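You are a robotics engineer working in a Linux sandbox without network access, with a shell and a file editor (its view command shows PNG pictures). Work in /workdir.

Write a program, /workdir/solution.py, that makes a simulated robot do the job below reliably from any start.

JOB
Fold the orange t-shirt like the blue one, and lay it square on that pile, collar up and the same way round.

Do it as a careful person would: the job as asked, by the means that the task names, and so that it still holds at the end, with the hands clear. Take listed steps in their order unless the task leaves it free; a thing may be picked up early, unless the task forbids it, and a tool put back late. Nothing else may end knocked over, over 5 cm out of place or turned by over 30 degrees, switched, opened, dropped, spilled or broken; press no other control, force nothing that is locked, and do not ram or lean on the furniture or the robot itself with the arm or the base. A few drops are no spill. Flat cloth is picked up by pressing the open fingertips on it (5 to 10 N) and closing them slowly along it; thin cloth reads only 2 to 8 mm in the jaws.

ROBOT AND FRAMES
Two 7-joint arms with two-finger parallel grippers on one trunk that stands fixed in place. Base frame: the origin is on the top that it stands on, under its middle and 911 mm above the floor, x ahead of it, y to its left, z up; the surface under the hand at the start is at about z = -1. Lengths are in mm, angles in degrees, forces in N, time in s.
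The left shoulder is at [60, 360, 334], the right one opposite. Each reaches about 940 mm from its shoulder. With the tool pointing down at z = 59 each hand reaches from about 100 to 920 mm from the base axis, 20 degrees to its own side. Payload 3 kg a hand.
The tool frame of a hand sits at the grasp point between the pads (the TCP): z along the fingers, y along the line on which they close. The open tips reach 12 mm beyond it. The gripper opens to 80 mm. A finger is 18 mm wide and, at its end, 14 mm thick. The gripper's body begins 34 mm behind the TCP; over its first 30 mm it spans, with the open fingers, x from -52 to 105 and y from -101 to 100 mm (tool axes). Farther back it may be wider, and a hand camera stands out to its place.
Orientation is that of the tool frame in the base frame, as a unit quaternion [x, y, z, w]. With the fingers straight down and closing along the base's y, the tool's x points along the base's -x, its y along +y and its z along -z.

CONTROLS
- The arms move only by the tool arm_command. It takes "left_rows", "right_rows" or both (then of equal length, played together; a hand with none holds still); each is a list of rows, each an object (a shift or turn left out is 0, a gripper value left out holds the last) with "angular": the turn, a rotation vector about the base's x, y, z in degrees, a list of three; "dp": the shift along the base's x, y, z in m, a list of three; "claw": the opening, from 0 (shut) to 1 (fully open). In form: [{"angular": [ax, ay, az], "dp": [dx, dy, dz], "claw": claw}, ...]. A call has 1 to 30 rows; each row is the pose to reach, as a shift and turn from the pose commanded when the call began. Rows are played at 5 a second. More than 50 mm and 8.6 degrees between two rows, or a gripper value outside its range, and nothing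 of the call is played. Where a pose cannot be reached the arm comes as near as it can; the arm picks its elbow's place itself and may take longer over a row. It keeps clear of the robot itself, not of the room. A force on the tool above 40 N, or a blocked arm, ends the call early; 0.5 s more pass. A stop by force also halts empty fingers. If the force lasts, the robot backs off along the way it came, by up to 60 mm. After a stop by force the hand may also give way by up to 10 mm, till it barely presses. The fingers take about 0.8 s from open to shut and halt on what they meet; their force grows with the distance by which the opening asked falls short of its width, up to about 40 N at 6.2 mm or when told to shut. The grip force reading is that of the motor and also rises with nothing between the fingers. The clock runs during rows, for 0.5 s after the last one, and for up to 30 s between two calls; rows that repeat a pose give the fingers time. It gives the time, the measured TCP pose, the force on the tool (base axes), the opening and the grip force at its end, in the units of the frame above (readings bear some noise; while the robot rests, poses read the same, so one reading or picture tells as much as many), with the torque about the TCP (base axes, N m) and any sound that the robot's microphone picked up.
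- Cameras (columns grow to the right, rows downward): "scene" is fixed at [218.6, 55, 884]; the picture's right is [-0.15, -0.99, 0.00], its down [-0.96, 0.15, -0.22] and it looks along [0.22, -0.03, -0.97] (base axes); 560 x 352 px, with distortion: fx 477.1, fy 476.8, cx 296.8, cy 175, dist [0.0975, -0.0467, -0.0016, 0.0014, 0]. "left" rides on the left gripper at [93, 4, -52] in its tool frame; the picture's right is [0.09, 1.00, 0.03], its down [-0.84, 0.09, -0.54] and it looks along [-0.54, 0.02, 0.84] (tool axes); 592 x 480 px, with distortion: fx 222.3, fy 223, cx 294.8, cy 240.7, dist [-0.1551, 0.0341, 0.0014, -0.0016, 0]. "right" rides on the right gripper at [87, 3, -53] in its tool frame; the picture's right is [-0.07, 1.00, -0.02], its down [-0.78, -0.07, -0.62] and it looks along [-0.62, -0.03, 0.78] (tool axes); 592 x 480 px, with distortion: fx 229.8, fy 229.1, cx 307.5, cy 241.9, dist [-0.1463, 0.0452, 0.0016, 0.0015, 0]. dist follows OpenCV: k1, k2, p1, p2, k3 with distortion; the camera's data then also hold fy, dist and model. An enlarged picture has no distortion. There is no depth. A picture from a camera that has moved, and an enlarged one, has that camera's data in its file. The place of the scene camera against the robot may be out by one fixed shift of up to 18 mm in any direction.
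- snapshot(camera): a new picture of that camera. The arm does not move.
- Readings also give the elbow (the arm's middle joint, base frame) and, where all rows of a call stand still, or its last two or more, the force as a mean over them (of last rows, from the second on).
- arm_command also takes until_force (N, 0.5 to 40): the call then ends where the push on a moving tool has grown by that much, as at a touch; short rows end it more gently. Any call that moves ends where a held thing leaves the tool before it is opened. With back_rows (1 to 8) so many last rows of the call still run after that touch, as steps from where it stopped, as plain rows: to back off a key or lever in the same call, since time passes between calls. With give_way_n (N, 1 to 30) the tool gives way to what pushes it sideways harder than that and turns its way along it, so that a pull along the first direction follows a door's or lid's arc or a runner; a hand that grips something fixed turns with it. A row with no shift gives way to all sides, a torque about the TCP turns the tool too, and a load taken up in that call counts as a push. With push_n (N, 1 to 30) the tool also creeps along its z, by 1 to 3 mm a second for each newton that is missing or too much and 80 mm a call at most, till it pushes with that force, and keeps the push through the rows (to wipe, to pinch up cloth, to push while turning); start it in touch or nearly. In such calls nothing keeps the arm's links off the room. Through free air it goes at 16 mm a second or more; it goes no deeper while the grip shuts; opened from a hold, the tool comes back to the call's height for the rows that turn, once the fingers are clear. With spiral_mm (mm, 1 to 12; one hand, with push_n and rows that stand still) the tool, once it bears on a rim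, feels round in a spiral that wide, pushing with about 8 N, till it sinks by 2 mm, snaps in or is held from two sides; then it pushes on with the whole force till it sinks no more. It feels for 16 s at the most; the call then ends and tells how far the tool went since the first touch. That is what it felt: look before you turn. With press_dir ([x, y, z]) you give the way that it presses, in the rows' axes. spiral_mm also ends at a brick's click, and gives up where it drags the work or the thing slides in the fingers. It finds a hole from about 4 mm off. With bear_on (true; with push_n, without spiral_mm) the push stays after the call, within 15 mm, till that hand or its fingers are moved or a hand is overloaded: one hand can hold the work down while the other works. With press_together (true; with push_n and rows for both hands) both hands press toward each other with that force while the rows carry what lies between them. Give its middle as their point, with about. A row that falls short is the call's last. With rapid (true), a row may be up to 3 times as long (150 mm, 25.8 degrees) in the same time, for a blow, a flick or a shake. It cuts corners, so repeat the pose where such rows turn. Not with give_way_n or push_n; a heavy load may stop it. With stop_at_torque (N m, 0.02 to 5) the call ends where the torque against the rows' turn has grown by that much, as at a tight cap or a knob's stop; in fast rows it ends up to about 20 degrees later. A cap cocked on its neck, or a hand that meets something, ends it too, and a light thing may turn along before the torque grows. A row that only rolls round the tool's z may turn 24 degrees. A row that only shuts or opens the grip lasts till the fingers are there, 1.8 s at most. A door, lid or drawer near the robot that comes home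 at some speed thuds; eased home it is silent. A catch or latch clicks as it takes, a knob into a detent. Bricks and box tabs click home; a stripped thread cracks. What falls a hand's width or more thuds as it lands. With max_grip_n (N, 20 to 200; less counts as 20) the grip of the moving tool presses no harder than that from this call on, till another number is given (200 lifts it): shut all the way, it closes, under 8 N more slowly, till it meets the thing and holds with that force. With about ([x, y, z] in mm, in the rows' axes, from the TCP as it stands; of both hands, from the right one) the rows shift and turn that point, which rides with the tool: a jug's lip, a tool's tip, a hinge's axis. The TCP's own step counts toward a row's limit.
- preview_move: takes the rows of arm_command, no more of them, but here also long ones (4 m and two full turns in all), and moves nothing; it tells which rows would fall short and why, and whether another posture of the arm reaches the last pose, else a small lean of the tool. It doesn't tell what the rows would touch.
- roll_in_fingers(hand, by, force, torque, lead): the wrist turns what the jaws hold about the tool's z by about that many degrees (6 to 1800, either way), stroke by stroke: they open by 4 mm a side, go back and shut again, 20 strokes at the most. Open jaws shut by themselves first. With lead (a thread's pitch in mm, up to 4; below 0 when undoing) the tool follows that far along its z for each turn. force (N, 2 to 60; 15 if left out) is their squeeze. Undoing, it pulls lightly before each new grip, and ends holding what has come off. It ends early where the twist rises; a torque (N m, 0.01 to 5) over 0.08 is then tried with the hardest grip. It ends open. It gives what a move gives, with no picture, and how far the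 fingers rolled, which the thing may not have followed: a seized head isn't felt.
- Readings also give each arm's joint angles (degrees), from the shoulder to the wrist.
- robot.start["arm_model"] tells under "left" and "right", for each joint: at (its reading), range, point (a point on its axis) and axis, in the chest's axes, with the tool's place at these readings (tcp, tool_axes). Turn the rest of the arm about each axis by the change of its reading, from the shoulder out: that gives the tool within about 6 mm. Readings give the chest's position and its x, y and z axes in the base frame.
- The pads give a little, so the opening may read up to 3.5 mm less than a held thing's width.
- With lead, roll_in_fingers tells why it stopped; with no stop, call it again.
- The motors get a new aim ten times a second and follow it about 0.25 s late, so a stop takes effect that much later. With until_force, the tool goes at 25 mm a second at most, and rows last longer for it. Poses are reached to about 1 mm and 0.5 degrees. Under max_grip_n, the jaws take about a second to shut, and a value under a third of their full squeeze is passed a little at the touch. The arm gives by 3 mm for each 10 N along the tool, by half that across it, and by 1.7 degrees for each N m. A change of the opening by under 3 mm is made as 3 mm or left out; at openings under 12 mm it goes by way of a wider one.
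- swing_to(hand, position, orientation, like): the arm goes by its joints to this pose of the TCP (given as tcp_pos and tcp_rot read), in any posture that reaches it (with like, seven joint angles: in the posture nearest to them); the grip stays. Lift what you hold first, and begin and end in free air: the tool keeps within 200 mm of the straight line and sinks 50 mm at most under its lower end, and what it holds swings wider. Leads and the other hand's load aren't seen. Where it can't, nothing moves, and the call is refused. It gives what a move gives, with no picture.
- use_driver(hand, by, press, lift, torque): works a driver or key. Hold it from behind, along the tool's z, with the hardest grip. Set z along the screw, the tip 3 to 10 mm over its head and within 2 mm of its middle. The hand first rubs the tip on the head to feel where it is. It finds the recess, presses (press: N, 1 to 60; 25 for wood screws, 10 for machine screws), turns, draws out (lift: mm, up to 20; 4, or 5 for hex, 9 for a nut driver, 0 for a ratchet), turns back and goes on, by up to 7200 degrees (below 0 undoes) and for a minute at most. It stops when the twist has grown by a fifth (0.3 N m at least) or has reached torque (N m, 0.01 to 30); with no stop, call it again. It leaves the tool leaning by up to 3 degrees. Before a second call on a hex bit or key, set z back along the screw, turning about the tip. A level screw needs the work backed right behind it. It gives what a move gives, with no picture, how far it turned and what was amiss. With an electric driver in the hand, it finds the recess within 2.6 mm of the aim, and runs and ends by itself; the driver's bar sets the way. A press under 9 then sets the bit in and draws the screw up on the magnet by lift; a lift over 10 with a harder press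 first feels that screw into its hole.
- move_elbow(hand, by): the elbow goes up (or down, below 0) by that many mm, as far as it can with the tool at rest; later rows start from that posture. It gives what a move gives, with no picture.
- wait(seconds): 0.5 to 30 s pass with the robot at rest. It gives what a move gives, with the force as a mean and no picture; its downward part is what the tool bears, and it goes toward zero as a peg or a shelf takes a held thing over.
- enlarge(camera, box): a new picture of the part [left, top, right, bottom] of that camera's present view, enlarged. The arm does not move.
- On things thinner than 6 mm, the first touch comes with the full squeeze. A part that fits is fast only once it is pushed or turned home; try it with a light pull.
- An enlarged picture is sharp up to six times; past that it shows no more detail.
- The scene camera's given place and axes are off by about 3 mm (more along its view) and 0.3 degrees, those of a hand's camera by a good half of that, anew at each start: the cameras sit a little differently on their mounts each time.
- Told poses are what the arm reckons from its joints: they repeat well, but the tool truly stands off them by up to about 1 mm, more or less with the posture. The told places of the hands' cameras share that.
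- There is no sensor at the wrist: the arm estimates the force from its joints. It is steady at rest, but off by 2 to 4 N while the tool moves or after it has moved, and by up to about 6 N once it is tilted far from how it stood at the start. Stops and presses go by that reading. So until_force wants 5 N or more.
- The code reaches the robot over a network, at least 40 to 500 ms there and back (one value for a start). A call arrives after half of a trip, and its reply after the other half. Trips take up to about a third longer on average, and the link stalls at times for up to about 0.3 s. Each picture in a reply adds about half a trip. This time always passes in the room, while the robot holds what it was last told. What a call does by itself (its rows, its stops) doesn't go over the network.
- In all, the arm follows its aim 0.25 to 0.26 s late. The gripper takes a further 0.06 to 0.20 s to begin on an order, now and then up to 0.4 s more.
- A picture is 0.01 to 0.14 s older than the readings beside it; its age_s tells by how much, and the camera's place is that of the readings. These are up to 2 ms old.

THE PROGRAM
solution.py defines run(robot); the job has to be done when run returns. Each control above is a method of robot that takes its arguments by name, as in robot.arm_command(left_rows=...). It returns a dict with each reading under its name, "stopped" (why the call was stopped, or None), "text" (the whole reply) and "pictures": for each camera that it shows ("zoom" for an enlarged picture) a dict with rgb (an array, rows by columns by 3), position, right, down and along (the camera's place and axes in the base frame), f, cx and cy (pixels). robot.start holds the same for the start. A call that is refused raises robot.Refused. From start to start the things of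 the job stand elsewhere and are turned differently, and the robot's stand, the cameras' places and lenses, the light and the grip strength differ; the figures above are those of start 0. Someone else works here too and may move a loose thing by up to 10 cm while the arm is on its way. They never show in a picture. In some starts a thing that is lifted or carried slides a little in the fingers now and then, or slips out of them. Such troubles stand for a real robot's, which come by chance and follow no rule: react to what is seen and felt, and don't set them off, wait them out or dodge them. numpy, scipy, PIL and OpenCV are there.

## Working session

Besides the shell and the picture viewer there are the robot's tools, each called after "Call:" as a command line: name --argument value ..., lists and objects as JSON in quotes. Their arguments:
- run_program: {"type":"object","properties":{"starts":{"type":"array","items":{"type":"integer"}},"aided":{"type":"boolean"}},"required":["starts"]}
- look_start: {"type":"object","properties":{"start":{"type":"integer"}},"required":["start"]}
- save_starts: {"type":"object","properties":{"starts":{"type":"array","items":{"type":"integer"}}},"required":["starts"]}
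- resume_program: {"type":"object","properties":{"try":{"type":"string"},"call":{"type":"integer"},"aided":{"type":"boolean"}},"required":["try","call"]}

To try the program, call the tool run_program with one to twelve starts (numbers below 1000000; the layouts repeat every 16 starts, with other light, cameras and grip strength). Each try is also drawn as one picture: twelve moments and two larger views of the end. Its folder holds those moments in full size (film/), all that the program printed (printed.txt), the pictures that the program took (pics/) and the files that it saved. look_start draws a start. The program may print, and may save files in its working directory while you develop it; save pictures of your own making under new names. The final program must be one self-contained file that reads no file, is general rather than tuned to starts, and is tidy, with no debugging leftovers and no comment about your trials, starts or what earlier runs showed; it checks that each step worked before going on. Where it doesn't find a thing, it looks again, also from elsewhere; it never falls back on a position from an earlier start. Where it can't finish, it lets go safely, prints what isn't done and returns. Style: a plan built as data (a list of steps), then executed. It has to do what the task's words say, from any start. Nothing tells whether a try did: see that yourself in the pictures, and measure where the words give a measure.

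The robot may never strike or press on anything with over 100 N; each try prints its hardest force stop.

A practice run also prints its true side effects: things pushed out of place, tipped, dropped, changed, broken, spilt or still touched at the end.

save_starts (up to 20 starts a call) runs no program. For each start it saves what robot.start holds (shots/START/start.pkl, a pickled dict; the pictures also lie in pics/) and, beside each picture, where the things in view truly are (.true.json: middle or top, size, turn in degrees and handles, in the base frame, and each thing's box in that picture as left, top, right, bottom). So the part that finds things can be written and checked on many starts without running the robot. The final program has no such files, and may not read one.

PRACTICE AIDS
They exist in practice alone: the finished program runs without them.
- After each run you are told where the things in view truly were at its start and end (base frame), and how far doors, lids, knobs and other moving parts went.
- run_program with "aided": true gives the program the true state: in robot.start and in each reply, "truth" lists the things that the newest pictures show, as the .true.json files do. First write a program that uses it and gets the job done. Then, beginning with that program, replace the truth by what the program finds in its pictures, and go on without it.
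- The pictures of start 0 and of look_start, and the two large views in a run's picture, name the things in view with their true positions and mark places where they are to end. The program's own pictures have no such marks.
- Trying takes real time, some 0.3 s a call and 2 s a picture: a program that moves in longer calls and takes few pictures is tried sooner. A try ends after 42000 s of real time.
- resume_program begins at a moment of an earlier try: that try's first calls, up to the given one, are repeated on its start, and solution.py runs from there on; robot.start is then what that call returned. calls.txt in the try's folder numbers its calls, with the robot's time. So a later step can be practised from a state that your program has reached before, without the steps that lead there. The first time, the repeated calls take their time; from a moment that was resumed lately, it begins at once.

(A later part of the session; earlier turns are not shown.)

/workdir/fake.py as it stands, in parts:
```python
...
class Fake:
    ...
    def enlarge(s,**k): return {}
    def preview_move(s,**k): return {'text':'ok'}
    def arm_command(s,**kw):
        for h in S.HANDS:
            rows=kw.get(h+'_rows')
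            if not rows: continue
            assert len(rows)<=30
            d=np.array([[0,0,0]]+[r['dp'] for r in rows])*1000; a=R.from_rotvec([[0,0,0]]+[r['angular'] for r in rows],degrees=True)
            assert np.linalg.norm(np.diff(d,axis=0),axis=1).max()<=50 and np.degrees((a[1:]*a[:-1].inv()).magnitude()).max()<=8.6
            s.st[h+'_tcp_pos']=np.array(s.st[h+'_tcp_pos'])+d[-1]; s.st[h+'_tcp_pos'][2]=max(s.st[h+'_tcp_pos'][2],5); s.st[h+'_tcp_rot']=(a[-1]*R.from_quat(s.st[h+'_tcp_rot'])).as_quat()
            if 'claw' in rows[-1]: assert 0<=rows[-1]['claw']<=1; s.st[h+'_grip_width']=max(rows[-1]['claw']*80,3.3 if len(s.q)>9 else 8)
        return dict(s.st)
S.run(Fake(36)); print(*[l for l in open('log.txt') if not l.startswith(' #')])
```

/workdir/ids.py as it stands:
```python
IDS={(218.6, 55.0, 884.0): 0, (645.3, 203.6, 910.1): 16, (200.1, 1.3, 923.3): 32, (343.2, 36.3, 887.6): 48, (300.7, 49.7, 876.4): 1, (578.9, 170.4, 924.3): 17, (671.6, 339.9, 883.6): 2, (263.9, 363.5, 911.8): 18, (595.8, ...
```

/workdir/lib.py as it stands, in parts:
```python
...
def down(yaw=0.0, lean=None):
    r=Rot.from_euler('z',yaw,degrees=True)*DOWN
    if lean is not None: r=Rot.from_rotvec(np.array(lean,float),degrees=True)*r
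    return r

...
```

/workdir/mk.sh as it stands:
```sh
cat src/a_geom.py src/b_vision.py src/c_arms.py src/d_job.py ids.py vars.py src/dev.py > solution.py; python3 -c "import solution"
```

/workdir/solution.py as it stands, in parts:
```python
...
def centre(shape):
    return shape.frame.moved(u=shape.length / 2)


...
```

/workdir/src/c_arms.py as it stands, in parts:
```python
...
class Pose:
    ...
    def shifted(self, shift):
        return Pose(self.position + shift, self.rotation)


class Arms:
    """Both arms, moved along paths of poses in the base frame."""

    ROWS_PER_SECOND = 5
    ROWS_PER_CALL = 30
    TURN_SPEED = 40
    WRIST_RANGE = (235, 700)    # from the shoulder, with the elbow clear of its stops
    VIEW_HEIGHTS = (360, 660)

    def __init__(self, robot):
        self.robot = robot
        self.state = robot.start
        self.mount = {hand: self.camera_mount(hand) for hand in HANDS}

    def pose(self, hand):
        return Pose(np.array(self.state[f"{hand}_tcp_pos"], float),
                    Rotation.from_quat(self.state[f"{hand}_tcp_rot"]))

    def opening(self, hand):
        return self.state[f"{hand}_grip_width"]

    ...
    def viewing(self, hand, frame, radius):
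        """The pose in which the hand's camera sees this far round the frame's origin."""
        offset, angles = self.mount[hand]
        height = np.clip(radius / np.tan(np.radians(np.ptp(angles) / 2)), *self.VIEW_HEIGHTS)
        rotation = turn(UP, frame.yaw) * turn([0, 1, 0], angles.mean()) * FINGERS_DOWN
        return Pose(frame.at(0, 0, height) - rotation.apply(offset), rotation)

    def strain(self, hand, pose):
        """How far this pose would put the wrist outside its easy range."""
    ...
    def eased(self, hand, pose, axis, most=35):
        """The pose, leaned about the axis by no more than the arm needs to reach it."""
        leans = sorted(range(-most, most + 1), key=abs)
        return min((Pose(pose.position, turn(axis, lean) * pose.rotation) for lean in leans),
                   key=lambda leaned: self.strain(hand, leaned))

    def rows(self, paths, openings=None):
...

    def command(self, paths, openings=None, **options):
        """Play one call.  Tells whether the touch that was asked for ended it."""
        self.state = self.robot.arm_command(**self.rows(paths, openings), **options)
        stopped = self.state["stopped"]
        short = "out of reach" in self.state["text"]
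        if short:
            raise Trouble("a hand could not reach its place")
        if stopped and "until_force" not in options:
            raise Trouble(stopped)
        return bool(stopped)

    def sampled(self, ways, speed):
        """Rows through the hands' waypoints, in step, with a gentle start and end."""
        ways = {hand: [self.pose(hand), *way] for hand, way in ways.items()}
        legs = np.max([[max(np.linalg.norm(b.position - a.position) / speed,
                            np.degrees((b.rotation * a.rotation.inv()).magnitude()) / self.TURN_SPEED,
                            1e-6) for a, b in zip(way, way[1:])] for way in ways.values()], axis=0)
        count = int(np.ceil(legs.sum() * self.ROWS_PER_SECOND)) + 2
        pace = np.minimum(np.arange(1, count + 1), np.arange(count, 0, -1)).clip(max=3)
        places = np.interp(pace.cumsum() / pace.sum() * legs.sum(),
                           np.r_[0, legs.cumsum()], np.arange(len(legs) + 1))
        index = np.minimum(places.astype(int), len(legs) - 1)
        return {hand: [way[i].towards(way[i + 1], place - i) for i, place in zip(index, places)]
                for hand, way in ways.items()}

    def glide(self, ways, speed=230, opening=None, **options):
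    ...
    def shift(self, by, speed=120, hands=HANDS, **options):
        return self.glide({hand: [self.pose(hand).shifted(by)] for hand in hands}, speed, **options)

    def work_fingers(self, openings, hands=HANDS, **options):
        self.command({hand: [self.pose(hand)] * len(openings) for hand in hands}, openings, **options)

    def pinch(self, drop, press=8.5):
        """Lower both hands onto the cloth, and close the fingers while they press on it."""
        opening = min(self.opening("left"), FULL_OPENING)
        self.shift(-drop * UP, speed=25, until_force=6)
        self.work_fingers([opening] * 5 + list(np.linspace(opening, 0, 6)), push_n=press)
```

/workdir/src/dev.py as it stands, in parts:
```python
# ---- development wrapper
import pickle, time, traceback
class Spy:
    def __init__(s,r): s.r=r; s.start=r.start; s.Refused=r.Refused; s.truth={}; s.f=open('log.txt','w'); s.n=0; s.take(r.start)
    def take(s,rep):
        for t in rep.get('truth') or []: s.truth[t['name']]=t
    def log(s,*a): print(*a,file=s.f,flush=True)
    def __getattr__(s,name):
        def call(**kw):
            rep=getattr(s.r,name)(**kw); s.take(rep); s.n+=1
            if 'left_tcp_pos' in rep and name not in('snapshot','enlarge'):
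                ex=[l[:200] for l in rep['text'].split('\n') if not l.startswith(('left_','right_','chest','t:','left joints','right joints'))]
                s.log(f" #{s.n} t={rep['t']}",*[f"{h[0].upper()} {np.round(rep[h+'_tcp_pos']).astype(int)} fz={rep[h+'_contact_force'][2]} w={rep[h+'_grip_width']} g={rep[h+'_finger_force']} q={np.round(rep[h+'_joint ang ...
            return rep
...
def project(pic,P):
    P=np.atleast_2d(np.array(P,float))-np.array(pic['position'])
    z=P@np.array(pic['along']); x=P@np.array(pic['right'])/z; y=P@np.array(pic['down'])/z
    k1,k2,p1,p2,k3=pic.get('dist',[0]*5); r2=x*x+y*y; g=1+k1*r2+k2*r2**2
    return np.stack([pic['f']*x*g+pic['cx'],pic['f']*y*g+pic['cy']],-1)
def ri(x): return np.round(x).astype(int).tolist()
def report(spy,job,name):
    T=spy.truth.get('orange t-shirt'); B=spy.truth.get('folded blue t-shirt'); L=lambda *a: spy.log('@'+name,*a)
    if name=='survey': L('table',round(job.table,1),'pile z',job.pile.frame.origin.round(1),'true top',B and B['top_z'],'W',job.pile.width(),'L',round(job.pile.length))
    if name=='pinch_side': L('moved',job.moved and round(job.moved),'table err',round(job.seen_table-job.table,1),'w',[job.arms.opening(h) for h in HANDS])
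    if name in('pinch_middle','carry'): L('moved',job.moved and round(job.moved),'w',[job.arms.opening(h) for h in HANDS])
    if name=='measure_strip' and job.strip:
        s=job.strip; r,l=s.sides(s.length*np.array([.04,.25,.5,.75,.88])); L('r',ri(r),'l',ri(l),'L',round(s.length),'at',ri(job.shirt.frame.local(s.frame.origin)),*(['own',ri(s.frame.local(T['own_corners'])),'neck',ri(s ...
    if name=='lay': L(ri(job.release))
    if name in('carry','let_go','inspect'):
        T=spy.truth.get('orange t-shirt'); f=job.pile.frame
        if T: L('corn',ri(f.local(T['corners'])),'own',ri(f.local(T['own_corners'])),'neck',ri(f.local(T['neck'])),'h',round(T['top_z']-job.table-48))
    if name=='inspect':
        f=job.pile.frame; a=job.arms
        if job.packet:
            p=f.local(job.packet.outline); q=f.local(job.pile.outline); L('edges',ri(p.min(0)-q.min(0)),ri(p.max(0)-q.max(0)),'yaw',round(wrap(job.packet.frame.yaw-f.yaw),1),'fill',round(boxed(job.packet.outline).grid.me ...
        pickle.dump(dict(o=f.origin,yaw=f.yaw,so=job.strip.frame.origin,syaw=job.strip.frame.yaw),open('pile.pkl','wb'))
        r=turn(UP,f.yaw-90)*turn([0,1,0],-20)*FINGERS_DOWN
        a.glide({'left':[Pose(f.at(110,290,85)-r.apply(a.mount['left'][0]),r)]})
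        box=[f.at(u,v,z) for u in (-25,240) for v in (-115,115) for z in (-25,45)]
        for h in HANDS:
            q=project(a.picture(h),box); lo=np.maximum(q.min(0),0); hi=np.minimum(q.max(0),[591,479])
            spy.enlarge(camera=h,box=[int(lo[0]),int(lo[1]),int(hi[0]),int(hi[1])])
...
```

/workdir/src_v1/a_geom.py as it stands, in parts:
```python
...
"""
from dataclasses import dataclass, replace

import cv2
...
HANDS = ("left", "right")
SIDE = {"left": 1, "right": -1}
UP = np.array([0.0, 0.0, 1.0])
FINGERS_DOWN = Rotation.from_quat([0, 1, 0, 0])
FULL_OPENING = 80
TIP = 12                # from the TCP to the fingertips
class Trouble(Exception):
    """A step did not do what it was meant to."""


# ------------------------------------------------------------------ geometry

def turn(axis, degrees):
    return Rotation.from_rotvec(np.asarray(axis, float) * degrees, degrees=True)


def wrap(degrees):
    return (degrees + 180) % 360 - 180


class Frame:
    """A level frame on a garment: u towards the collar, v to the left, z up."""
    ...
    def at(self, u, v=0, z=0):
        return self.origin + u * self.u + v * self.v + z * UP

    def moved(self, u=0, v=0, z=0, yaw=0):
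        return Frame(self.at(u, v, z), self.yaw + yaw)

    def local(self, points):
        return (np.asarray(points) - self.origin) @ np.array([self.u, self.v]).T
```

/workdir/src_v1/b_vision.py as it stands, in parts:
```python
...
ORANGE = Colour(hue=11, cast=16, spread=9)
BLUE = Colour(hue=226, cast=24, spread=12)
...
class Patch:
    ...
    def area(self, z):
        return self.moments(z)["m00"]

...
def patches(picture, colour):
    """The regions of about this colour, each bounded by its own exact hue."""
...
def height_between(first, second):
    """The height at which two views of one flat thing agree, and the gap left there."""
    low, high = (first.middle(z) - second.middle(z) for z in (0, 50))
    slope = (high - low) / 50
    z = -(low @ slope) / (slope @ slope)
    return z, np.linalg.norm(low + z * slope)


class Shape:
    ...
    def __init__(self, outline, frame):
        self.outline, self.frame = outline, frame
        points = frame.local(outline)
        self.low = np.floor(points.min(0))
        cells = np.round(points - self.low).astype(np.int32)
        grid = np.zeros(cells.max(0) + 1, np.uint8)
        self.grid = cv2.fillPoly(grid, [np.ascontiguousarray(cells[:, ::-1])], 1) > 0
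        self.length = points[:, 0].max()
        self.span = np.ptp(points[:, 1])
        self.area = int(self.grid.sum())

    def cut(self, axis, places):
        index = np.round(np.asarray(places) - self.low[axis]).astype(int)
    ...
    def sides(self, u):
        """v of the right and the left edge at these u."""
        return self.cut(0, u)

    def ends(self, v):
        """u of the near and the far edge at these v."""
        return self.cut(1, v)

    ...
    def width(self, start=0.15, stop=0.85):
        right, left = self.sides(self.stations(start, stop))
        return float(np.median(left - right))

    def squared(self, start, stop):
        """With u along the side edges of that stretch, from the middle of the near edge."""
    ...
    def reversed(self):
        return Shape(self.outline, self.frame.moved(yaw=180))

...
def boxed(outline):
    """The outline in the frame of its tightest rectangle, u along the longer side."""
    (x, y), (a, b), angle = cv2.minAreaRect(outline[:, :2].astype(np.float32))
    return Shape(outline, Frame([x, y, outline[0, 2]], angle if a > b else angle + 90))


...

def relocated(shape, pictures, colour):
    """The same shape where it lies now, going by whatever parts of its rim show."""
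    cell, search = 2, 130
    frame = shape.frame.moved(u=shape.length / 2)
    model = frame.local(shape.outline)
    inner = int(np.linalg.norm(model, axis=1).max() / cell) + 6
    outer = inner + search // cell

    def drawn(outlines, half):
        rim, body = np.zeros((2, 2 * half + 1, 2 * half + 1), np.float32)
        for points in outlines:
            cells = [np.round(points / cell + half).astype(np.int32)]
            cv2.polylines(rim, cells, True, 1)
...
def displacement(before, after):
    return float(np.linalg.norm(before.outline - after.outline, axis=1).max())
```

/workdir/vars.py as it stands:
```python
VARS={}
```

View /workdir/m1.png

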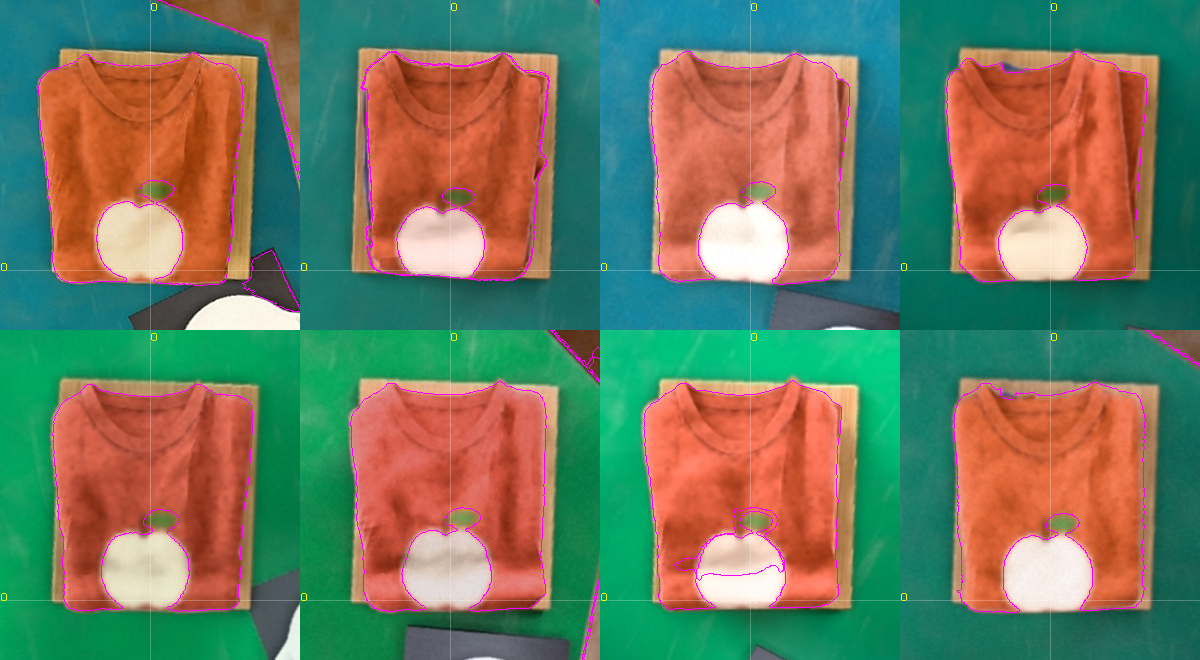

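```bash
cd /workdir && cp -r src src_v2 && python3 - <<'E'
s=open('src/a_geom.py').read()
s=s.replace("from dataclasses import dataclass, replace\n","from contextlib import suppress\nfrom dataclasses import dataclass\nfrom typing import Callable\n")
s=s.replace('''    """A step did not do what it was meant to."""
''','''    """A step did not do what it was meant to."""


class OutOfReach(Trouble):
    """A hand ended short of its place without having met anything."""
''')
open('src/a_geom.py','w').write(s)

s=open('src/b_vision.py').read()
s=s.replace('''        self.area = int(self.grid.sum())
''','''        self.area = int(self.grid.sum())
        self.centre = frame.moved(u=self.length / 2)
''')
s=s.replace("frame = shape.frame.moved(u=shape.length / 2)\n    model","frame = shape.centre\n    model")
s=s.replace('''def relocated(shape''','''def as_packet(patch, z):
    """The patch as a finished packet, whose print may run over its edge, or None."""
    if not patch.whole or not 1.5e4 < patch.area(z) < 6e4:
        return None
    outline = patch.outline(z)
    hull = cv2.convexHull(outline[:, :2].astype(np.float32), returnPoints=False)[:, 0]
    box = boxed(outline[hull])
    return box if patch.area(z) > 0.7 * box.area else None


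@dataclass(frozen=True)
class Thing:
    name: str
    colour: Colour
    recognise: Callable
    hand: str           # whose camera is sent to it
    radius: float       # how much that camera has to take in

    def sightings(self, picture, z):
        found = [(patch, self.recognise(patch, z)) for patch in patches(picture, self.colour)]
        return [(patch, shape) for patch, shape in found if shape][:1]


SHIRT = Thing("the spread orange t-shirt", ORANGE, as_open_shirt, "left", 300)
STRIP = Thing("the orange t-shirt with its sides folded", ORANGE, as_folded_shirt, "left", 280)
PACKET = Thing("the folded orange t-shirt", ORANGE, as_packet, "right", 175)
PILE = Thing("the folded blue t-shirt", BLUE, as_folded_shirt, "right", 175)


def relocated(shape''')
open('src/b_vision.py','w').write(s)

s=open('src/c_arms.py').read()
a=s.index("    def command("); b=s.index("    def sampled")
s=s[:a]+'''    def command(self, paths, openings=None, **options):
        """Play one call.  Tells whether the touch that was asked for ended it."""
        try:
            self.state = self.robot.arm_command(**self.rows(paths, openings), **options)
        except self.robot.Refused as refusal:
            raise Trouble(f"the robot refused a move ({refusal})") from refusal
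        stopped = self.state["stopped"]
        if stopped and "until_force" not in options:
            raise Trouble(stopped)
        for hand, path in paths.items():
            gap = np.linalg.norm(self.pose(hand).position - path[-1].position)
            if gap > self.NEAR_ENOUGH and not options:
                raise OutOfReach(f"the {hand} hand ended {gap:.0f} mm short of its place")
        return bool(stopped)

'''+s[b:]
s=s.replace("    VIEW_HEIGHTS","    NEAR_ENOUGH = 12\n    VIEW_HEIGHTS")
a=s.index("    def pinch(")
s=s[:a]+'''    def rub_fingers(self, start, end):
        """Move both hands' fingers from one opening to another while their tips press down."""
        self.work_fingers([start] * 5 + list(np.linspace(start, end, 6)), push_n=8.5)

    def pinch(self, opening, thickness):
        """Pinch up the cloth under both hands.  A pinch that is too thin is smoothed out again."""
        self.shift(-35 * UP, speed=25, until_force=6)
        self.rub_fingers(opening, 0)
        if min(self.opening(hand) for hand in HANDS) < thickness:
            self.rub_fingers(0, opening)
            raise Trouble("a hand caught too little cloth")
'''
open('src/c_arms.py','w').write(s)
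E
cat > src/d_job.py <<'E'


# ----------------------------------------------------------------------- job

ONE_FOLD = 1.5          # the jaws read at least this with cloth in them
ALL_LAYERS = 6          # and this with the folded-under sides as well
MOVED = 22              # a thing that lies this far from where it was seen has been moved
TOLERANCE = 25          # between the edges of the packet and those of the pile
BENCH = {"left": Frame([460, 190, 0], 0), "right": Frame([400, -230, 0], 0)}
SEARCH_VIEWS = [(0, 0), (70, 0), (-50, 60), (30, -110), (120, 90), (0, 200), (0, -200)]
CLOSE_VIEWS = [(0, 0), (30, -70), (-30, 70), (-60, -20), (60, 30)]
STEREO_VIEWS = [(0, 95), (0, -75), (45, 130), (-45, -20), (-50, 60), (50, -110)]
V = dict(narrow=13, line=6, inset=18, du=0, dv=0)


class Job:
    """The steps of the job, and what has been found out on the way."""

    def __init__(self, robot):
        self.arms = Arms(robot)
        self.table = 0.0
        self.shirt = self.pile = self.strip = None
        self.bed = None         # where the strip is laid
        self.thickness = ALL_LAYERS

    # Looking

    def look(self, places, views=CLOSE_VIEWS, count=1):
        """Go from view to view over these places, until each thing was seen so many times."""
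        seen = {thing: [] for thing in places}
        for u, v in views:
            with suppress(OutOfReach):
                self.arms.glide({thing.hand: [self.arms.viewing(thing.hand, place.moved(u, v), thing.radius)]
                                 for thing, place in places.items()}, opening=FULL_OPENING)
            for thing, place in places.items():
                if len(seen[thing]) < count:
                    seen[thing] += thing.sightings(self.arms.picture(thing.hand), place.origin[2])
            missing = [thing.name for thing in places if len(seen[thing]) < count]
            if not missing:
                return seen
        raise Trouble(f"could not make out {' and '.join(missing)}")

    def search(self):
        """Find both shirts roughly, from high over the bench."""
        found = {SHIRT: [], PILE: []}
        for u, v in SEARCH_VIEWS:
            with suppress(OutOfReach):
                self.arms.glide({hand: [self.arms.viewing(hand, BENCH[hand].moved(u, v), 360)]
                                 for hand in HANDS}, opening=FULL_OPENING)
            for picture in [self.arms.picture(hand) for hand in HANDS]:
                for thing, z in ((SHIRT, self.table), (PILE, self.table + 35)):
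                    found[thing] += thing.sightings(picture, z)
            missing = [thing.name for thing in found if not found[thing]]
            if not missing:
                self.shirt, self.pile = found[SHIRT][0][1], found[PILE][-1][1]
                return
        raise Trouble(f"could not find {' and '.join(missing)}")

    def measure(self):
        """Two views of each shirt give its height, and with that its true size and place."""
        seen = self.look({SHIRT: self.shirt.centre.moved(v=30), PILE: self.pile.centre}, STEREO_VIEWS, 2)
        shapes = {}
        for thing, ((first, _), (second, _)) in seen.items():
            z, gap = height_between(first, second)
            shapes[thing] = thing.recognise(second, z)
            if gap > 8 or not shapes[thing]:
                raise Trouble(f"two views of {thing.name} disagree")
        self.shirt, self.pile = shapes[SHIRT], shapes[PILE]
        self.table = self.shirt.frame.origin[2] - 4

    def whereabouts(self, shape, thing):
        """The shape as the hands see it now: itself, unless it has been moved."""
        now = relocated(shape, [self.arms.picture(hand) for hand in HANDS], thing.colour)
        if not now:
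            raise Trouble(f"{thing.name} is no longer in sight")
        self.moved = displacement(shape, now)
        return now if displacement(shape, now) > MOVED else shape

    def confirm(self, shape, thing):
        if self.whereabouts(shape, thing) is not shape:
            raise Trouble(f"{thing.name} has been moved")

    def on_table(self, frame):
        return Frame([*frame.origin[:2], self.table], frame.yaw)

    def carry(self, ways, speed):
        """Glide with the cloth, and make sure that both hands still have it."""
        self.arms.glide(ways, speed)
        for hand in HANDS:
            if self.arms.opening(hand) < ONE_FOLD:
                raise Trouble(f"the cloth slipped out of the {hand} hand")

    # Folding the sides

    @property
    def half_width(self):
        """Of the strip.  Its folds spread while it hangs, so it starts narrower than the pile."""
        return (self.pile.width() - V['narrow']) / 2

    @property
    def pinch_line(self):
        """v of the pinch for the right fold, which rolls outwards when it is put down."""
        return V['line'] - self.half_width

    def lengthwise(self, frame, points, stretch=0):
        """Ways through (v, z, lean): the left hand at the shoulder, the right one at the hem."""
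        frame = self.on_table(frame)
        along = {"left": self.shirt.ends(self.pinch_line)[1] - 18 + stretch, "right": 15 - stretch}
        upright = turn(UP, frame.yaw) * FINGERS_DOWN
        return {hand: [self.arms.eased(hand, Pose(frame.at(along[hand], v, z), turn(frame.u, lean) * upright),
                                       frame.u) for v, z, lean in points] for hand in HANDS}

    def pinch_side(self):
        frame, line = self.shirt.frame, self.pinch_line
        self.arms.glide(self.lengthwise(frame, [(line, 170, 0)]), opening=40)
        self.confirm(self.shirt, SHIRT)
        self.arms.glide(self.lengthwise(frame, [(line, 32, 0)]))
        self.arms.pinch(40, ONE_FOLD)
        self.table = np.mean([self.arms.pose(hand).position[2] for hand in HANDS]) - TIP - 3

    def choose_bed(self):
        """A place within the shirt's own footprint, off the pile and not too far left for the right arm."""
        frame = self.shirt.frame
        least = max(frame.local(self.pile.outline)[:, 1].max() + 205, -70)
        hem, collar = max(min(110 - frame.origin[1], 20), least), max(10, least)
        return frame.moved(v=hem, yaw=np.degrees((collar - hem) / self.shirt.length))

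    def fold_sides(self):
        """Trail the left side down, turn back over it, and lay the front on the right side."""
        self.bed = self.choose_bed()
        edge, line = self.half_width, self.pinch_line
        front = edge - line - 4
        body = self.shirt.width(0.05, 0.5) / 2 - line - 6
        sleeve = self.shirt.span / 2 - line - 6
        legs = [(self.shirt.frame, 170, [(line, 40, 0), (line, 190, 0)]),
                (self.bed, 170, [(edge - 280, sleeve + 30, 0)]),
                (self.bed, 110, [(edge - 250, sleeve, 0), (edge - 110, body + 10, 0),
                                 (edge + 5, body - 40, 0), (edge - 5, front + 11, 0)]),
                (self.bed, 90, [(edge - 40, front - 6, 0), (edge - 73, 90, -6), (edge - front + 12, 28, -12)])]
        for frame, speed, points in legs:
            self.carry(self.lengthwise(frame, points, stretch=4), speed)
        self.arms.work_fingers([30])
        self.arms.shift(100 * UP)
        self.arms.glide({"left": [self.arms.pose("left").shifted(120 * self.bed.v + 150 * UP)],
                         "right": [self.arms.pose("right").shifted(50 * self.bed.u - 80 * self.bed.v + 150 * UP)]})

    def measure_strip(self):
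        place = self.on_table(self.bed).moved(u=self.shirt.length / 2, z=8)
        seen = self.look({STRIP: place, PILE: self.pile.centre.moved(v=-30)})
        strip, self.pile = seen[STRIP][0][1], seen[PILE][0][1]
        if abs(wrap(strip.frame.yaw - self.bed.yaw)) > 90:
            strip = strip.reversed().squared(0.15, 0.8)
        if abs(strip.width() - 2 * self.half_width) > 40 or abs(strip.length - self.shirt.length) > 40:
            raise Trouble(f"the sides came out badly folded ({strip.width():.0f} by {strip.length:.0f} mm)")
        self.strip = strip

    # Folding in half

    @property
    def crease(self):
        return self.on_table(self.strip.centre).moved(u=1)

    @property
    def hanging(self):
        """How far the halves hang below the hands."""
        return self.strip.length / 2 - 23

    def crosswise(self, frame, points, stretch=0):
        """Ways through (u, z, lean): one hand at each side of the strip, their cameras outwards.

        The left hand leans away from the right one, which keeps the wrists apart.
        """
        across = self.strip.width(0.4, 0.6) / 2 - V['inset'] + stretch
        upright = {"left": turn(frame.u, -20) * turn(UP, frame.yaw - 90) * FINGERS_DOWN,
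                   "right": turn(UP, frame.yaw + 90) * FINGERS_DOWN}
        return {hand: [Pose(frame.at(u, SIDE[hand] * across + 2, z), turn(frame.v, lean) * upright[hand])
                       for u, z, lean in points] for hand in HANDS}

    def aloft(self, frame, points, stretch=0):
        """Like crosswise through (u, z), with each hand leaning as its arm needs."""
        ways = self.crosswise(frame, [(u, z, 0) for u, z in points], stretch)
        return {hand: [self.arms.eased(hand, pose, frame.v) for pose in ways[hand]] for hand in HANDS}

    def pinch_middle(self):
        self.arms.glide(self.aloft(self.crease, [(0, 220)], stretch=50))
        self.confirm(self.strip, STRIP)
        self.arms.glide(self.crosswise(self.crease, [(0, 70, 0), (0, 30, 0)]))
        thickness, self.thickness = self.thickness, ONE_FOLD     # a second pinch settles for less
        self.arms.pinch(FULL_OPENING, thickness)

    @property
    def pile_top(self):
        return self.pile.frame.moved(v=-3 + V['dv'], z=5)

    def bring_to_pile(self):
        self.carry(self.aloft(self.crease, [(0, 60), (0, self.hanging + 90)], stretch=2), 125)
        for _ in range(3):
            self.carry(self.aloft(self.pile_top, [(self.pile.length + 45, self.hanging + 50)], stretch=2), 150)
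            before, self.pile = self.pile, self.whereabouts(self.pile, PILE)
            if self.pile is before:
                return
        raise Trouble("the pile does not stay in one place")

    def release_point(self):
        """(u, z, lean) from which the fold falls on the pile's near edge.

        Close to the robot the hands have to lean, and then stay higher to clear the cloth.
        """
        for lean in range(0, 41, 2):
            z = max(35, 22 + 100 * np.sin(np.radians(lean)) - 34 * np.cos(np.radians(lean)))
            point = (23 + V['du'] + 0.3 * z + 0.45 * lean, z, lean)
            ways = self.crosswise(self.pile_top, [point])
            if not any(self.arms.strain(hand, ways[hand][0]) for hand in HANDS):
                break
        return point

    def lay(self):
        """Hang the ends over the pile's far edge, and draw the fold to its near edge."""
        top, length = self.pile_top, self.pile.length
        u, z, lean = self.release_point()
        first = self.aloft(top, [(length + 45, self.hanging - 18), (length - 10, self.hanging - 33)], stretch=2)
        last = self.crosswise(top, [(120, 105, 0.6 * lean), (u + 35, z + 22, 0.85 * lean), (u, z, lean)], stretch=2)
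        self.carry({hand: first[hand] + last[hand] for hand in HANDS}, 75)

    def release(self):
        top = self.pile_top
        self.arms.work_fingers([28])
        self.arms.shift(self.arms.pose("right").rotation.apply([0, 0, -60]))
        with suppress(OutOfReach):
            self.arms.glide({"left": [self.arms.pose("left").shifted(80 * top.u + 150 * top.v + 100 * UP),
                                      Pose(BENCH["left"].at(0, 30, 320), turn(UP, -45) * FINGERS_DOWN)],
                             "right": [self.arms.pose("right").shifted(80 * top.u + 100 * UP),
                                       self.patting(150, 0, 170)]}, opening=FULL_OPENING)

    def patting(self, u, v, z):
        top = self.pile_top
        return self.arms.eased("right", Pose(top.at(u, v, z), turn(UP, top.yaw) * FINGERS_DOWN), top.v, 38)

    def pat(self):
        """Settle the fold with the open fingertips."""
        for v in (22, -22):
            low = self.patting(30, v, 20)
            high = low.shifted(8 * self.pile_top.u + 40 * UP)
            with suppress(OutOfReach):
                self.arms.glide({"right": [high]}, opening=FULL_OPENING)
                self.arms.glide({"right": [low]}, 25, until_force=6)
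                self.arms.glide({"right": [high]}, 100)
        self.arms.glide({"right": [self.patting(150, 0, 170)]})

    def inspect(self):
        packet = self.look({PACKET: self.pile.centre.moved(z=20)})[PACKET][0][1]
        laid, below = (self.pile.frame.local(shape.outline) for shape in (packet, self.pile))
        off = np.abs([laid.min(0) - below.min(0), laid.max(0) - below.max(0)]).max()
        self.packet = packet
        if off > TOLERANCE:
            raise Trouble(f"an edge of the folded t-shirt lies {off:.0f} mm from the pile's")

    def let_go(self):
        """Lower whatever is held, open the hands and take them clear."""
        arms = self.arms
        holding = [hand for hand in HANDS if ONE_FOLD <= arms.opening(hand) < 20]
        if holding:
            drop = min(arms.pose(hand).position[2] for hand in HANDS) - self.pile_top.origin[2] - 60
            if drop > 0:
                with suppress(Trouble):
                    arms.shift(-drop * UP, speed=80)
        with suppress(Trouble):
            arms.work_fingers([FULL_OPENING])
        with suppress(Trouble):
            rise = self.table + 200 - min(arms.pose(hand).position[2] for hand in HANDS)
            arms.shift(max(rise, 0) * UP)


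# ---------------------------------------------------------------------- plan

@dataclass(frozen=True)
class Step:
    aim: str
    action: Callable
    retry_from: Callable = None     # the step to go back to after trouble, if that can help


PLAN = [
    Step("find the orange t-shirt and the pile", Job.search),
    Step("measure both", Job.measure, retry_from=Job.search),
    Step("pinch the t-shirt at shoulder and hem", Job.pinch_side, retry_from=Job.search),
    Step("fold its sides under", Job.fold_sides, retry_from=Job.search),
    Step("check the side folds", Job.measure_strip),
    Step("pinch it across its middle", Job.pinch_middle, retry_from=Job.measure_strip),
    Step("bring it to the pile", Job.bring_to_pile, retry_from=Job.measure_strip),
    Step("lay it on the pile, folded in half", Job.lay),
    Step("let go of it", Job.release),
    Step("pat the fold flat", Job.pat),
    Step("check that it lies square on the pile", Job.inspect),
]
RETRIES = 4


def run(robot):
    job = Job(robot)
    actions = [step.action for step in PLAN]
    index = retries = 0
    while index < len(PLAN):
        step = PLAN[index]
        try:
            step.action(job)
            index += 1
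        except Trouble as trouble:
            print(f"Could not {step.aim}: {trouble}.")
            job.let_go()
            retries += 1
            if not step.retry_from or retries > RETRIES:
                print("Not done: " + "; ".join(step.aim for step in PLAN[index:]) + ".")
                return
            index = actions.index(step.retry_from)
    print("The orange t-shirt lies folded on the pile.")
E
python3 - <<'E'
s=open('/workdir/src/dev.py').read()
a=s.index("def report")
s=s[:a]+'''def margin(spy,job):
    a=job.arms; d=a.pose('right').position-a.pose('left').position; d/=np.linalg.norm(d)
    t=spy.preview_move(left_rows=[{'dp':(d*3*k/1000).tolist()} for k in range(1,25)],right_rows=[{} if 0 else {'dp':[0,0,0]} for k in range(1,25)])['text']
    m=re.search(r'row (\\d+): ([^;)]*)',t); return (3*int(m[1]),m[2][-12:]) if m else 'free'
def report(spy,job,name):
    T=spy.truth.get('orange t-shirt'); L=lambda *a: spy.log('@'+name,*a); W=[job.arms.opening(h) for h in HANDS]
    if name=='measure': L('table',round(job.table,1),'pile',ri(job.pile.frame.origin),'W',job.pile.width(),'L',round(job.pile.length))
    if name=='pinch_side': L('moved',round(job.moved),'table',round(job.table,1),W)
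    if name in('pinch_middle','bring_to_pile'): L('moved',round(job.moved),W,margin(spy,job))
    if name=='measure_strip':
        s=job.strip; r,l=s.sides(s.length*np.array([.04,.25,.5,.75,.88])); L('r',ri(r),'l',ri(l),'L',round(s.length),*(['own',ri(s.frame.local(T['own_corners'])),'neck',ri(s.frame.local(T['neck']))] if T else []))
        f=job.pile.frame; pickle.dump(dict(o=f.origin,yaw=f.yaw,so=s.frame.origin,syaw=s.frame.yaw,spic=spy.pics['left']),open('pile.pkl','wb'))
    if name=='lay': L(ri(job.release_point()),margin(spy,job))
    if name=='inspect':
        f=job.pile.frame; a=job.arms
        if T: L('corn',ri(f.local(T['corners'])),'own',ri(f.local(T['own_corners'])),'neck',ri(f.local(T['neck'])),'h',round(T['top_z']-job.table-48))
        p=f.local(job.packet.outline); q=f.local(job.pile.outline); L('edges',ri(p.min(0)-q.min(0)),ri(p.max(0)-q.max(0)),'size',job.packet.grid.shape,'fill',round(job.packet.grid.mean(),2))
        box=[f.at(u,v,z) for u in (-25,240) for v in (-115,115) for z in (-25,45)]
        q=project(spy.pics['right'],box); lo=np.maximum(q.min(0),0); hi=np.minimum(q.max(0),[591,479])
        spy.enlarge(camera='right',box=[int(lo[0]),int(lo[1]),int(hi[0]),int(hi[1])])
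real_run=run
def run(robot):
    spy=Spy(robot); t0=time.time()
    sid=IDS.get(tuple(map(float,robot.start['pictures']['scene']['position'])))
    var=VARS.get(sid) if isinstance(VARS,dict) else VARS[int(robot.start['left_tcp_pos'][0]*10)%len(VARS)]
    V.update(var or {})
    if var: spy.log('@variant',var)
    def wrapped(f):
        def g(job):
            try: f(job)
            except Exception as e: spy.log('@FAIL',f.__name__,repr(e)); spy.log(traceback.format_exc()); raise
            report(spy,job,f.__name__)
        return g
    w={s.action:wrapped(s.action) for s in PLAN}
    PLAN[:]=[Step(s.aim,w[s.action],w.get(s.retry_from)) for s in PLAN]
    real_run(spy)
'''
s=s.replace("import pickle, time, traceback","import pickle, time, traceback, re").replace("s.truth={};","s.truth={}; s.pics={};").replace("    def take(s,rep):\n","    def take(s,rep):\n        s.pics.update(rep.get('pictures') or {})\n")
open('/workdir/src/dev.py','w').write(s)
E
sh mk.sh; sed -i "s/return dict(s.st)/return dict(s.st,pictures={})/" fake.py; python3 fake.py
```

```text
The orange t-shirt lies folded on the pile.
@measure table -18.2 pile [249, -295, 35] W 176.0 L 213
 @pinch_side moved 2 table -10.0 [3.3, 3.3]
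 @measure_strip r [-88, -90, -89, -88, -85] l [87, 88, 92, 86, 84] L 443
 @pinch_middle moved 2 [8, 8] free
 @bring_to_pile moved 2 [8, 8] free
 @lay [43, 35, 22] free
 @inspect edges [-5, -23] [14, 11] size (234, 214) fill 0.9
```

Call:
run_program --starts '[113,116,117,118,119,121,123,125]' --aided true

```text
start 113: the program ran to its end; ended at 119 s after 52 calls; force stops 0; side effects: none; picture: runs/018_start113/film.png
truly, at the start (base frame, mm): orange t-shirt middle [531.0, 129.0, -4.0], its own corners (two of the hem, then the upper outer ends) [[342.0, 344.0, -5.0], [267.0, 19.0, -4.0], [585.0, -142.0, -4.0], [699.0, 349.0, -4.0]], the middle of its top edge [728.0, 83.0, -5.0], 100% lying open; splint basket middle [736.0, 507.0, 36.0], turned -98.0 degrees; folded blue t-shirt middle [379.0, -262.0, 31.0]; oregano shaker middle [540.0, 583.0, 40.0], turned 34.0 degrees; folded yellow t-shirt middle [372.0, -268.0, 11.0]; linen board middle [377.0, -266.0, -2.0], turned -101.0 degrees; cider vinegar bottle middle [923.0, -65.0, 101.0], turned 179.0 degrees; spreader disc middle [845.0, 199.0, 4.0], turned -61.0 degrees
truly, at the end (base frame, mm): orange t-shirt middle [366.0, -262.0, 51.0], its own corners (two of the hem, then the upper outer ends) [[480.0, -257.0, 49.0], [470.0, -291.0, 55.0], [398.0, -213.0, 54.0], [376.0, -344.0, 50.0]], the middle of its top edge [475.0, -275.0, 54.0], 24% lying open; folded blue t-shirt middle [378.0, -262.0, 29.0]; folded yellow t-shirt middle [372.0, -267.0, 11.0]; linen board middle [377.0, -266.0, -2.0], turned -101.0 degrees
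truly, parts that move: peninsula drawer slides from 0 (shut) to 382 (open) mm: -0 at the start, -0 to -0 on the way, -0 at the end
The orange t-shirt lies folded on the pile.

start 116: the program ran to its end; ended at 114 s after 52 calls; force stops 0; side effects: none; picture: runs/018_start116/film.png
truly, at the start (base frame, mm): orange t-shirt middle [479.0, 158.0, -7.0], its own corners (two of the hem, then the upper outer ends) [[266.0, 348.0, -8.0], [231.0, 17.0, -7.0], [567.0, -104.0, -7.0], [619.0, 398.0, -7.0]], the middle of its top edge [681.0, 138.0, -8.0], 100% lying open; splint basket middle [528.0, 573.0, 33.0], turned -89.0 degrees; green goblet middle [912.0, 73.0, 66.0], turned 48.0 degrees; coffee strainer middle [784.0, 420.0, 12.0], turned -3.0 degrees; folded blue t-shirt middle [355.0, -274.0, 28.0]; spreader disc middle [777.0, 288.0, 0.0], turned -3.0 degrees
truly, at the end (base frame, mm): orange t-shirt middle [351.0, -276.0, 46.0], its own corners (two of the hem, then the upper outer ends) [[453.0, -254.0, 40.0], [463.0, -287.0, 42.0], [367.0, -208.0, 50.0], [392.0, -347.0, 55.0]], the middle of its top edge [459.0, -255.0, 41.0], 24% lying open; folded blue t-shirt middle [344.0, -276.0, 25.0]; folded yellow t-shirt middle [345.0, -282.0, 7.0]; linen board middle [354.0, -278.0, -6.0], turned -82.0 degrees
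truly, parts that move: peninsula drawer slides from 0 (shut) to 382 (open) mm: -0 at the start, -0 to -0 on the way, -0 at the end
The orange t-shirt lies folded on the pile.

start 117: the program ran to its end; ended at 116 s after 52 calls; force stops 0; side effects: none; picture: runs/018_start117/film.png
truly, at the start (base frame, mm): orange t-shirt middle [447.0, 119.0, -7.0], its own corners (two of the hem, then the upper outer ends) [[252.0, 328.0, -8.0], [187.0, 2.0, -7.0], [509.0, -151.0, -7.0], [609.0, 344.0, -6.0]], the middle of its top edge [645.0, 79.0, -8.0], 100% lying open; splint basket middle [634.0, 542.0, 33.0], turned -103.0 degrees; green goblet middle [863.0, -105.0, 66.0], turned 39.0 degrees; coffee strainer middle [821.0, 244.0, 13.0], turned 37.0 degrees; folded blue t-shirt middle [346.0, -259.0, 28.0]
truly, at the end (base frame, mm): orange t-shirt middle [338.0, -266.0, 49.0], its own corners (two of the hem, then the upper outer ends) [[436.0, -174.0, 43.0], [446.0, -282.0, 44.0], [357.0, -219.0, 51.0], [356.0, -339.0, 52.0]], the middle of its top edge [445.0, -233.0, 40.0], 25% lying open; folded blue t-shirt middle [346.0, -259.0, 27.0]; folded yellow t-shirt middle [342.0, -266.0, 8.0]; linen board middle [346.0, -263.0, -5.0], turned -77.0 degrees
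truly, parts that move: peninsula drawer slides from 0 (shut) to 382 (open) mm: 0 at the start, 0 to 0 on the way, 0 at the end
The orange t-shirt lies folded on the pile.

start 118: the program ran to its end; ended at 103 s after 52 calls; force stops 0; side effects: none; picture: runs/018_start118/film.png
truly, at the start (base frame, mm): orange t-shirt middle [435.0, 202.0, -4.0], its own corners (two of the hem, then the upper outer ends) [[196.0, 358.0, -4.0], [211.0, 26.0, -4.0], [560.0, -45.0, -3.0], [538.0, 459.0, -4.0]], the middle of its top edge [637.0, 211.0, -4.0], 100% lying open; oregano shaker middle [860.0, 108.0, 40.0], turned -24.0 degrees; splint basket middle [459.0, 671.0, 36.0], turned -70.0 degrees; spreader disc middle [752.0, 316.0, 4.0], turned 7.0 degrees; folded blue t-shirt middle [385.0, -180.0, 31.0]; coil spring middle [805.0, 393.0, 6.0], turned 7.0 degrees; percolator lid middle [874.0, 338.0, 17.0], turned 7.0 degrees; red tray middle [810.0, 389.0, 0.0], turned 7.0 degrees; coffee strainer middle [737.0, 447.0, 16.0], turned 7.0 degrees; folded yellow t-shirt middle [379.0, -186.0, 12.0]; linen board middle [383.0, -184.0, -2.0], turned -88.0 degrees
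truly, at the end (base frame, mm): orange t-shirt middle [375.0, -177.0, 51.0], its own corners (two of the hem, then the upper outer ends) [[484.0, -157.0, 53.0], [485.0, -195.0, 55.0], [390.0, -109.0, 57.0], [440.0, -222.0, 52.0]], the middle of its top edge [484.0, -168.0, 56.0], 26% lying open; folded blue t-shirt middle [383.0, -180.0, 29.0]; folded yellow t-shirt middle [379.0, -186.0, 11.0]; linen board middle [383.0, -184.0, -2.0], turned -88.0 degrees; spreader disc middle [752.0, 316.0, 4.0], turned 7.0 degrees
truly, parts that move: peninsula drawer slides from 0 (shut) to 382 (open) mm: 44.4 at the start, 44.4 to 44.4 on the way, 44.4 at the end
The orange t-shirt lies folded on the pile.

start 119: the program ran to its end; ended at 105 s after 52 calls; force stops 0; side effects: none; picture: runs/018_start119/film.png
truly, at the start (base frame, mm): orange t-shirt middle [530.0, 103.0, -8.0], its own corners (two of the hem, then the upper outer ends) [[283.0, 246.0, -8.0], [315.0, -85.0, -8.0], [668.0, -137.0, -7.0], [619.0, 365.0, -7.0]], the middle of its top edge [731.0, 122.0, -8.0], 100% lying open; laundry starch box middle [945.0, -115.0, 60.0], turned 33.0 degrees; black olives can middle [476.0, 596.0, 45.0], turned 176.0 degrees; folded blue t-shirt middle [361.0, -229.0, 28.0]; folded yellow t-shirt middle [355.0, -235.0, 8.0]; linen board middle [359.0, -233.0, -6.0], turned -99.0 degrees; splint basket middle [737.0, 553.0, 33.0], turned -74.0 degrees
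truly, at the end (base frame, mm): orange t-shirt middle [355.0, -225.0, 48.0], its own corners (two of the hem, then the upper outer ends) [[461.0, -233.0, 49.0], [451.0, -259.0, 52.0], [410.0, -181.0, 52.0], [406.0, -293.0, 47.0]], the middle of its top edge [462.0, -238.0, 53.0], 25% lying open; folded blue t-shirt middle [359.0, -229.0, 26.0]; folded yellow t-shirt middle [354.0, -234.0, 7.0]; linen board middle [359.0, -233.0, -6.0], turned -99.0 degrees
truly, parts that move: peninsula drawer slides from 0 (shut) to 382 (open) mm: 40.4 at the start, 40.4 to 40.4 on the way, 40.4 at the end
The orange t-shirt lies folded on the pile.

start 121: the program ran to its end; ended at 104 s after 52 calls; force stops 0; side effects: none; picture: runs/018_start121/film.png
truly, at the start (base frame, mm): orange t-shirt middle [519.0, 161.0, -1.0], its own corners (two of the hem, then the upper outer ends) [[299.0, 343.0, -2.0], [276.0, 11.0, -1.0], [616.0, -99.0, -1.0], [650.0, 405.0, -1.0]], the middle of its top edge [721.0, 147.0, -2.0], 100% lying open; splint basket middle [557.0, 637.0, 39.0], turned -67.0 degrees; folded blue t-shirt middle [320.0, -224.0, 34.0]; linen board middle [317.0, -227.0, 0.0], turned -114.0 degrees
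truly, at the end (base frame, mm): orange t-shirt middle [302.0, -219.0, 53.0], its own corners (two of the hem, then the upper outer ends) [[402.0, -253.0, 54.0], [394.0, -290.0, 53.0], [350.0, -166.0, 56.0], [298.0, -301.0, 62.0]], the middle of its top edge [411.0, -252.0, 55.0], 25% lying open; folded blue t-shirt middle [319.0, -224.0, 32.0]; linen board middle [317.0, -227.0, 0.0], turned -114.0 degrees
truly, parts that move: peninsula drawer slides from 0 (shut) to 382 (open) mm: -0 at the start, -0 to -0 on the way, -0 at the end
The orange t-shirt lies folded on the pile.

start 123: the program ran to its end; ended at 56 s after 44 calls; force stops 1, the hardest at 40 N; side effects: wash basket was pushed out of place; picture: runs/018_start123/film.png
truly, at the start (base frame, mm): orange t-shirt middle [463.0, 176.0, 2.0], its own corners (two of the hem, then the upper outer ends) [[200.0, 285.0, 1.0], [275.0, -39.0, 2.0], [632.0, -44.0, 2.0], [517.0, 447.0, 7.0]], the middle of its top edge [660.0, 222.0, 1.0], 100% lying open; cider vinegar bottle middle [900.0, 16.0, 106.0], turned -67.0 degrees; splint basket middle [605.0, 577.0, 42.0], turned -80.0 degrees; folded blue t-shirt middle [320.0, -235.0, 37.0]
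truly, at the end (base frame, mm): orange t-shirt middle [482.0, 103.0, 41.0], its own corners (two of the hem, then the upper outer ends) [[317.0, 115.0, 1.0], [280.0, 88.0, 1.0], [584.0, 77.0, 51.0], [609.0, 33.0, 8.0]], the middle of its top edge [606.0, 181.0, 6.0], 29% lying open
truly, parts that move: peninsula drawer slides from 0 (shut) to 382 (open) mm: 59 at the start, 59 to 59 on the way, 59 at the end
Could not fold its sides under: stopped in row 13 (left hand): the force on the tool passed its limit at 40 N (the readings are from after the stop); the commanded pose is now the measured one.
Could not find the orange t-shirt and the pile: could not find the spread orange t-shirt.
Not done: find the orange t-shirt and the pile; measure both; pinch the t-shirt at shoulder and hem; fold its sides under; check the side folds; pinch it across its middle; bring it to the pile; lay it on the pile, folded in half; let go of it; pat the fold flat; check that it lies square on the pile.

start 125: the program ran to its end; ended at 112 s after 52 calls; force stops 0; side effects: none; picture: runs/018_start125/film.png
truly, at the start (base frame, mm): orange t-shirt middle [487.0, 278.0, 0.0], its own corners (two of the hem, then the upper outer ends) [[253.0, 441.0, -1.0], [258.0, 108.0, 0.0], [605.0, 28.0, 0.0], [598.0, 532.0, 0.0]], the middle of its top edge [690.0, 281.0, -1.0], 100% lying open; splint basket middle [458.0, 649.0, 40.0], turned -81.0 degrees; folded blue t-shirt middle [320.0, -128.0, 35.0]; folded yellow t-shirt middle [316.0, -136.0, 15.0]; linen board middle [319.0, -133.0, 2.0], turned -78.0 degrees
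truly, at the end (base frame, mm): orange t-shirt middle [308.0, -125.0, 55.0], its own corners (two of the hem, then the upper outer ends) [[406.0, -77.0, 52.0], [424.0, -141.0, 58.0], [314.0, -55.0, 58.0], [361.0, -122.0, 52.0]], the middle of its top edge [416.0, -98.0, 50.0], 26% lying open; folded blue t-shirt middle [318.0, -129.0, 33.0]; folded yellow t-shirt middle [315.0, -136.0, 15.0]; linen board middle [319.0, -133.0, 2.0], turned -78.0 degrees
truly, parts that move: peninsula drawer slides from 0 (shut) to 382 (open) mm: -0 at the start, -0 to -0 on the way, -0 at the end
The orange t-shirt lies folded on the pile.
```

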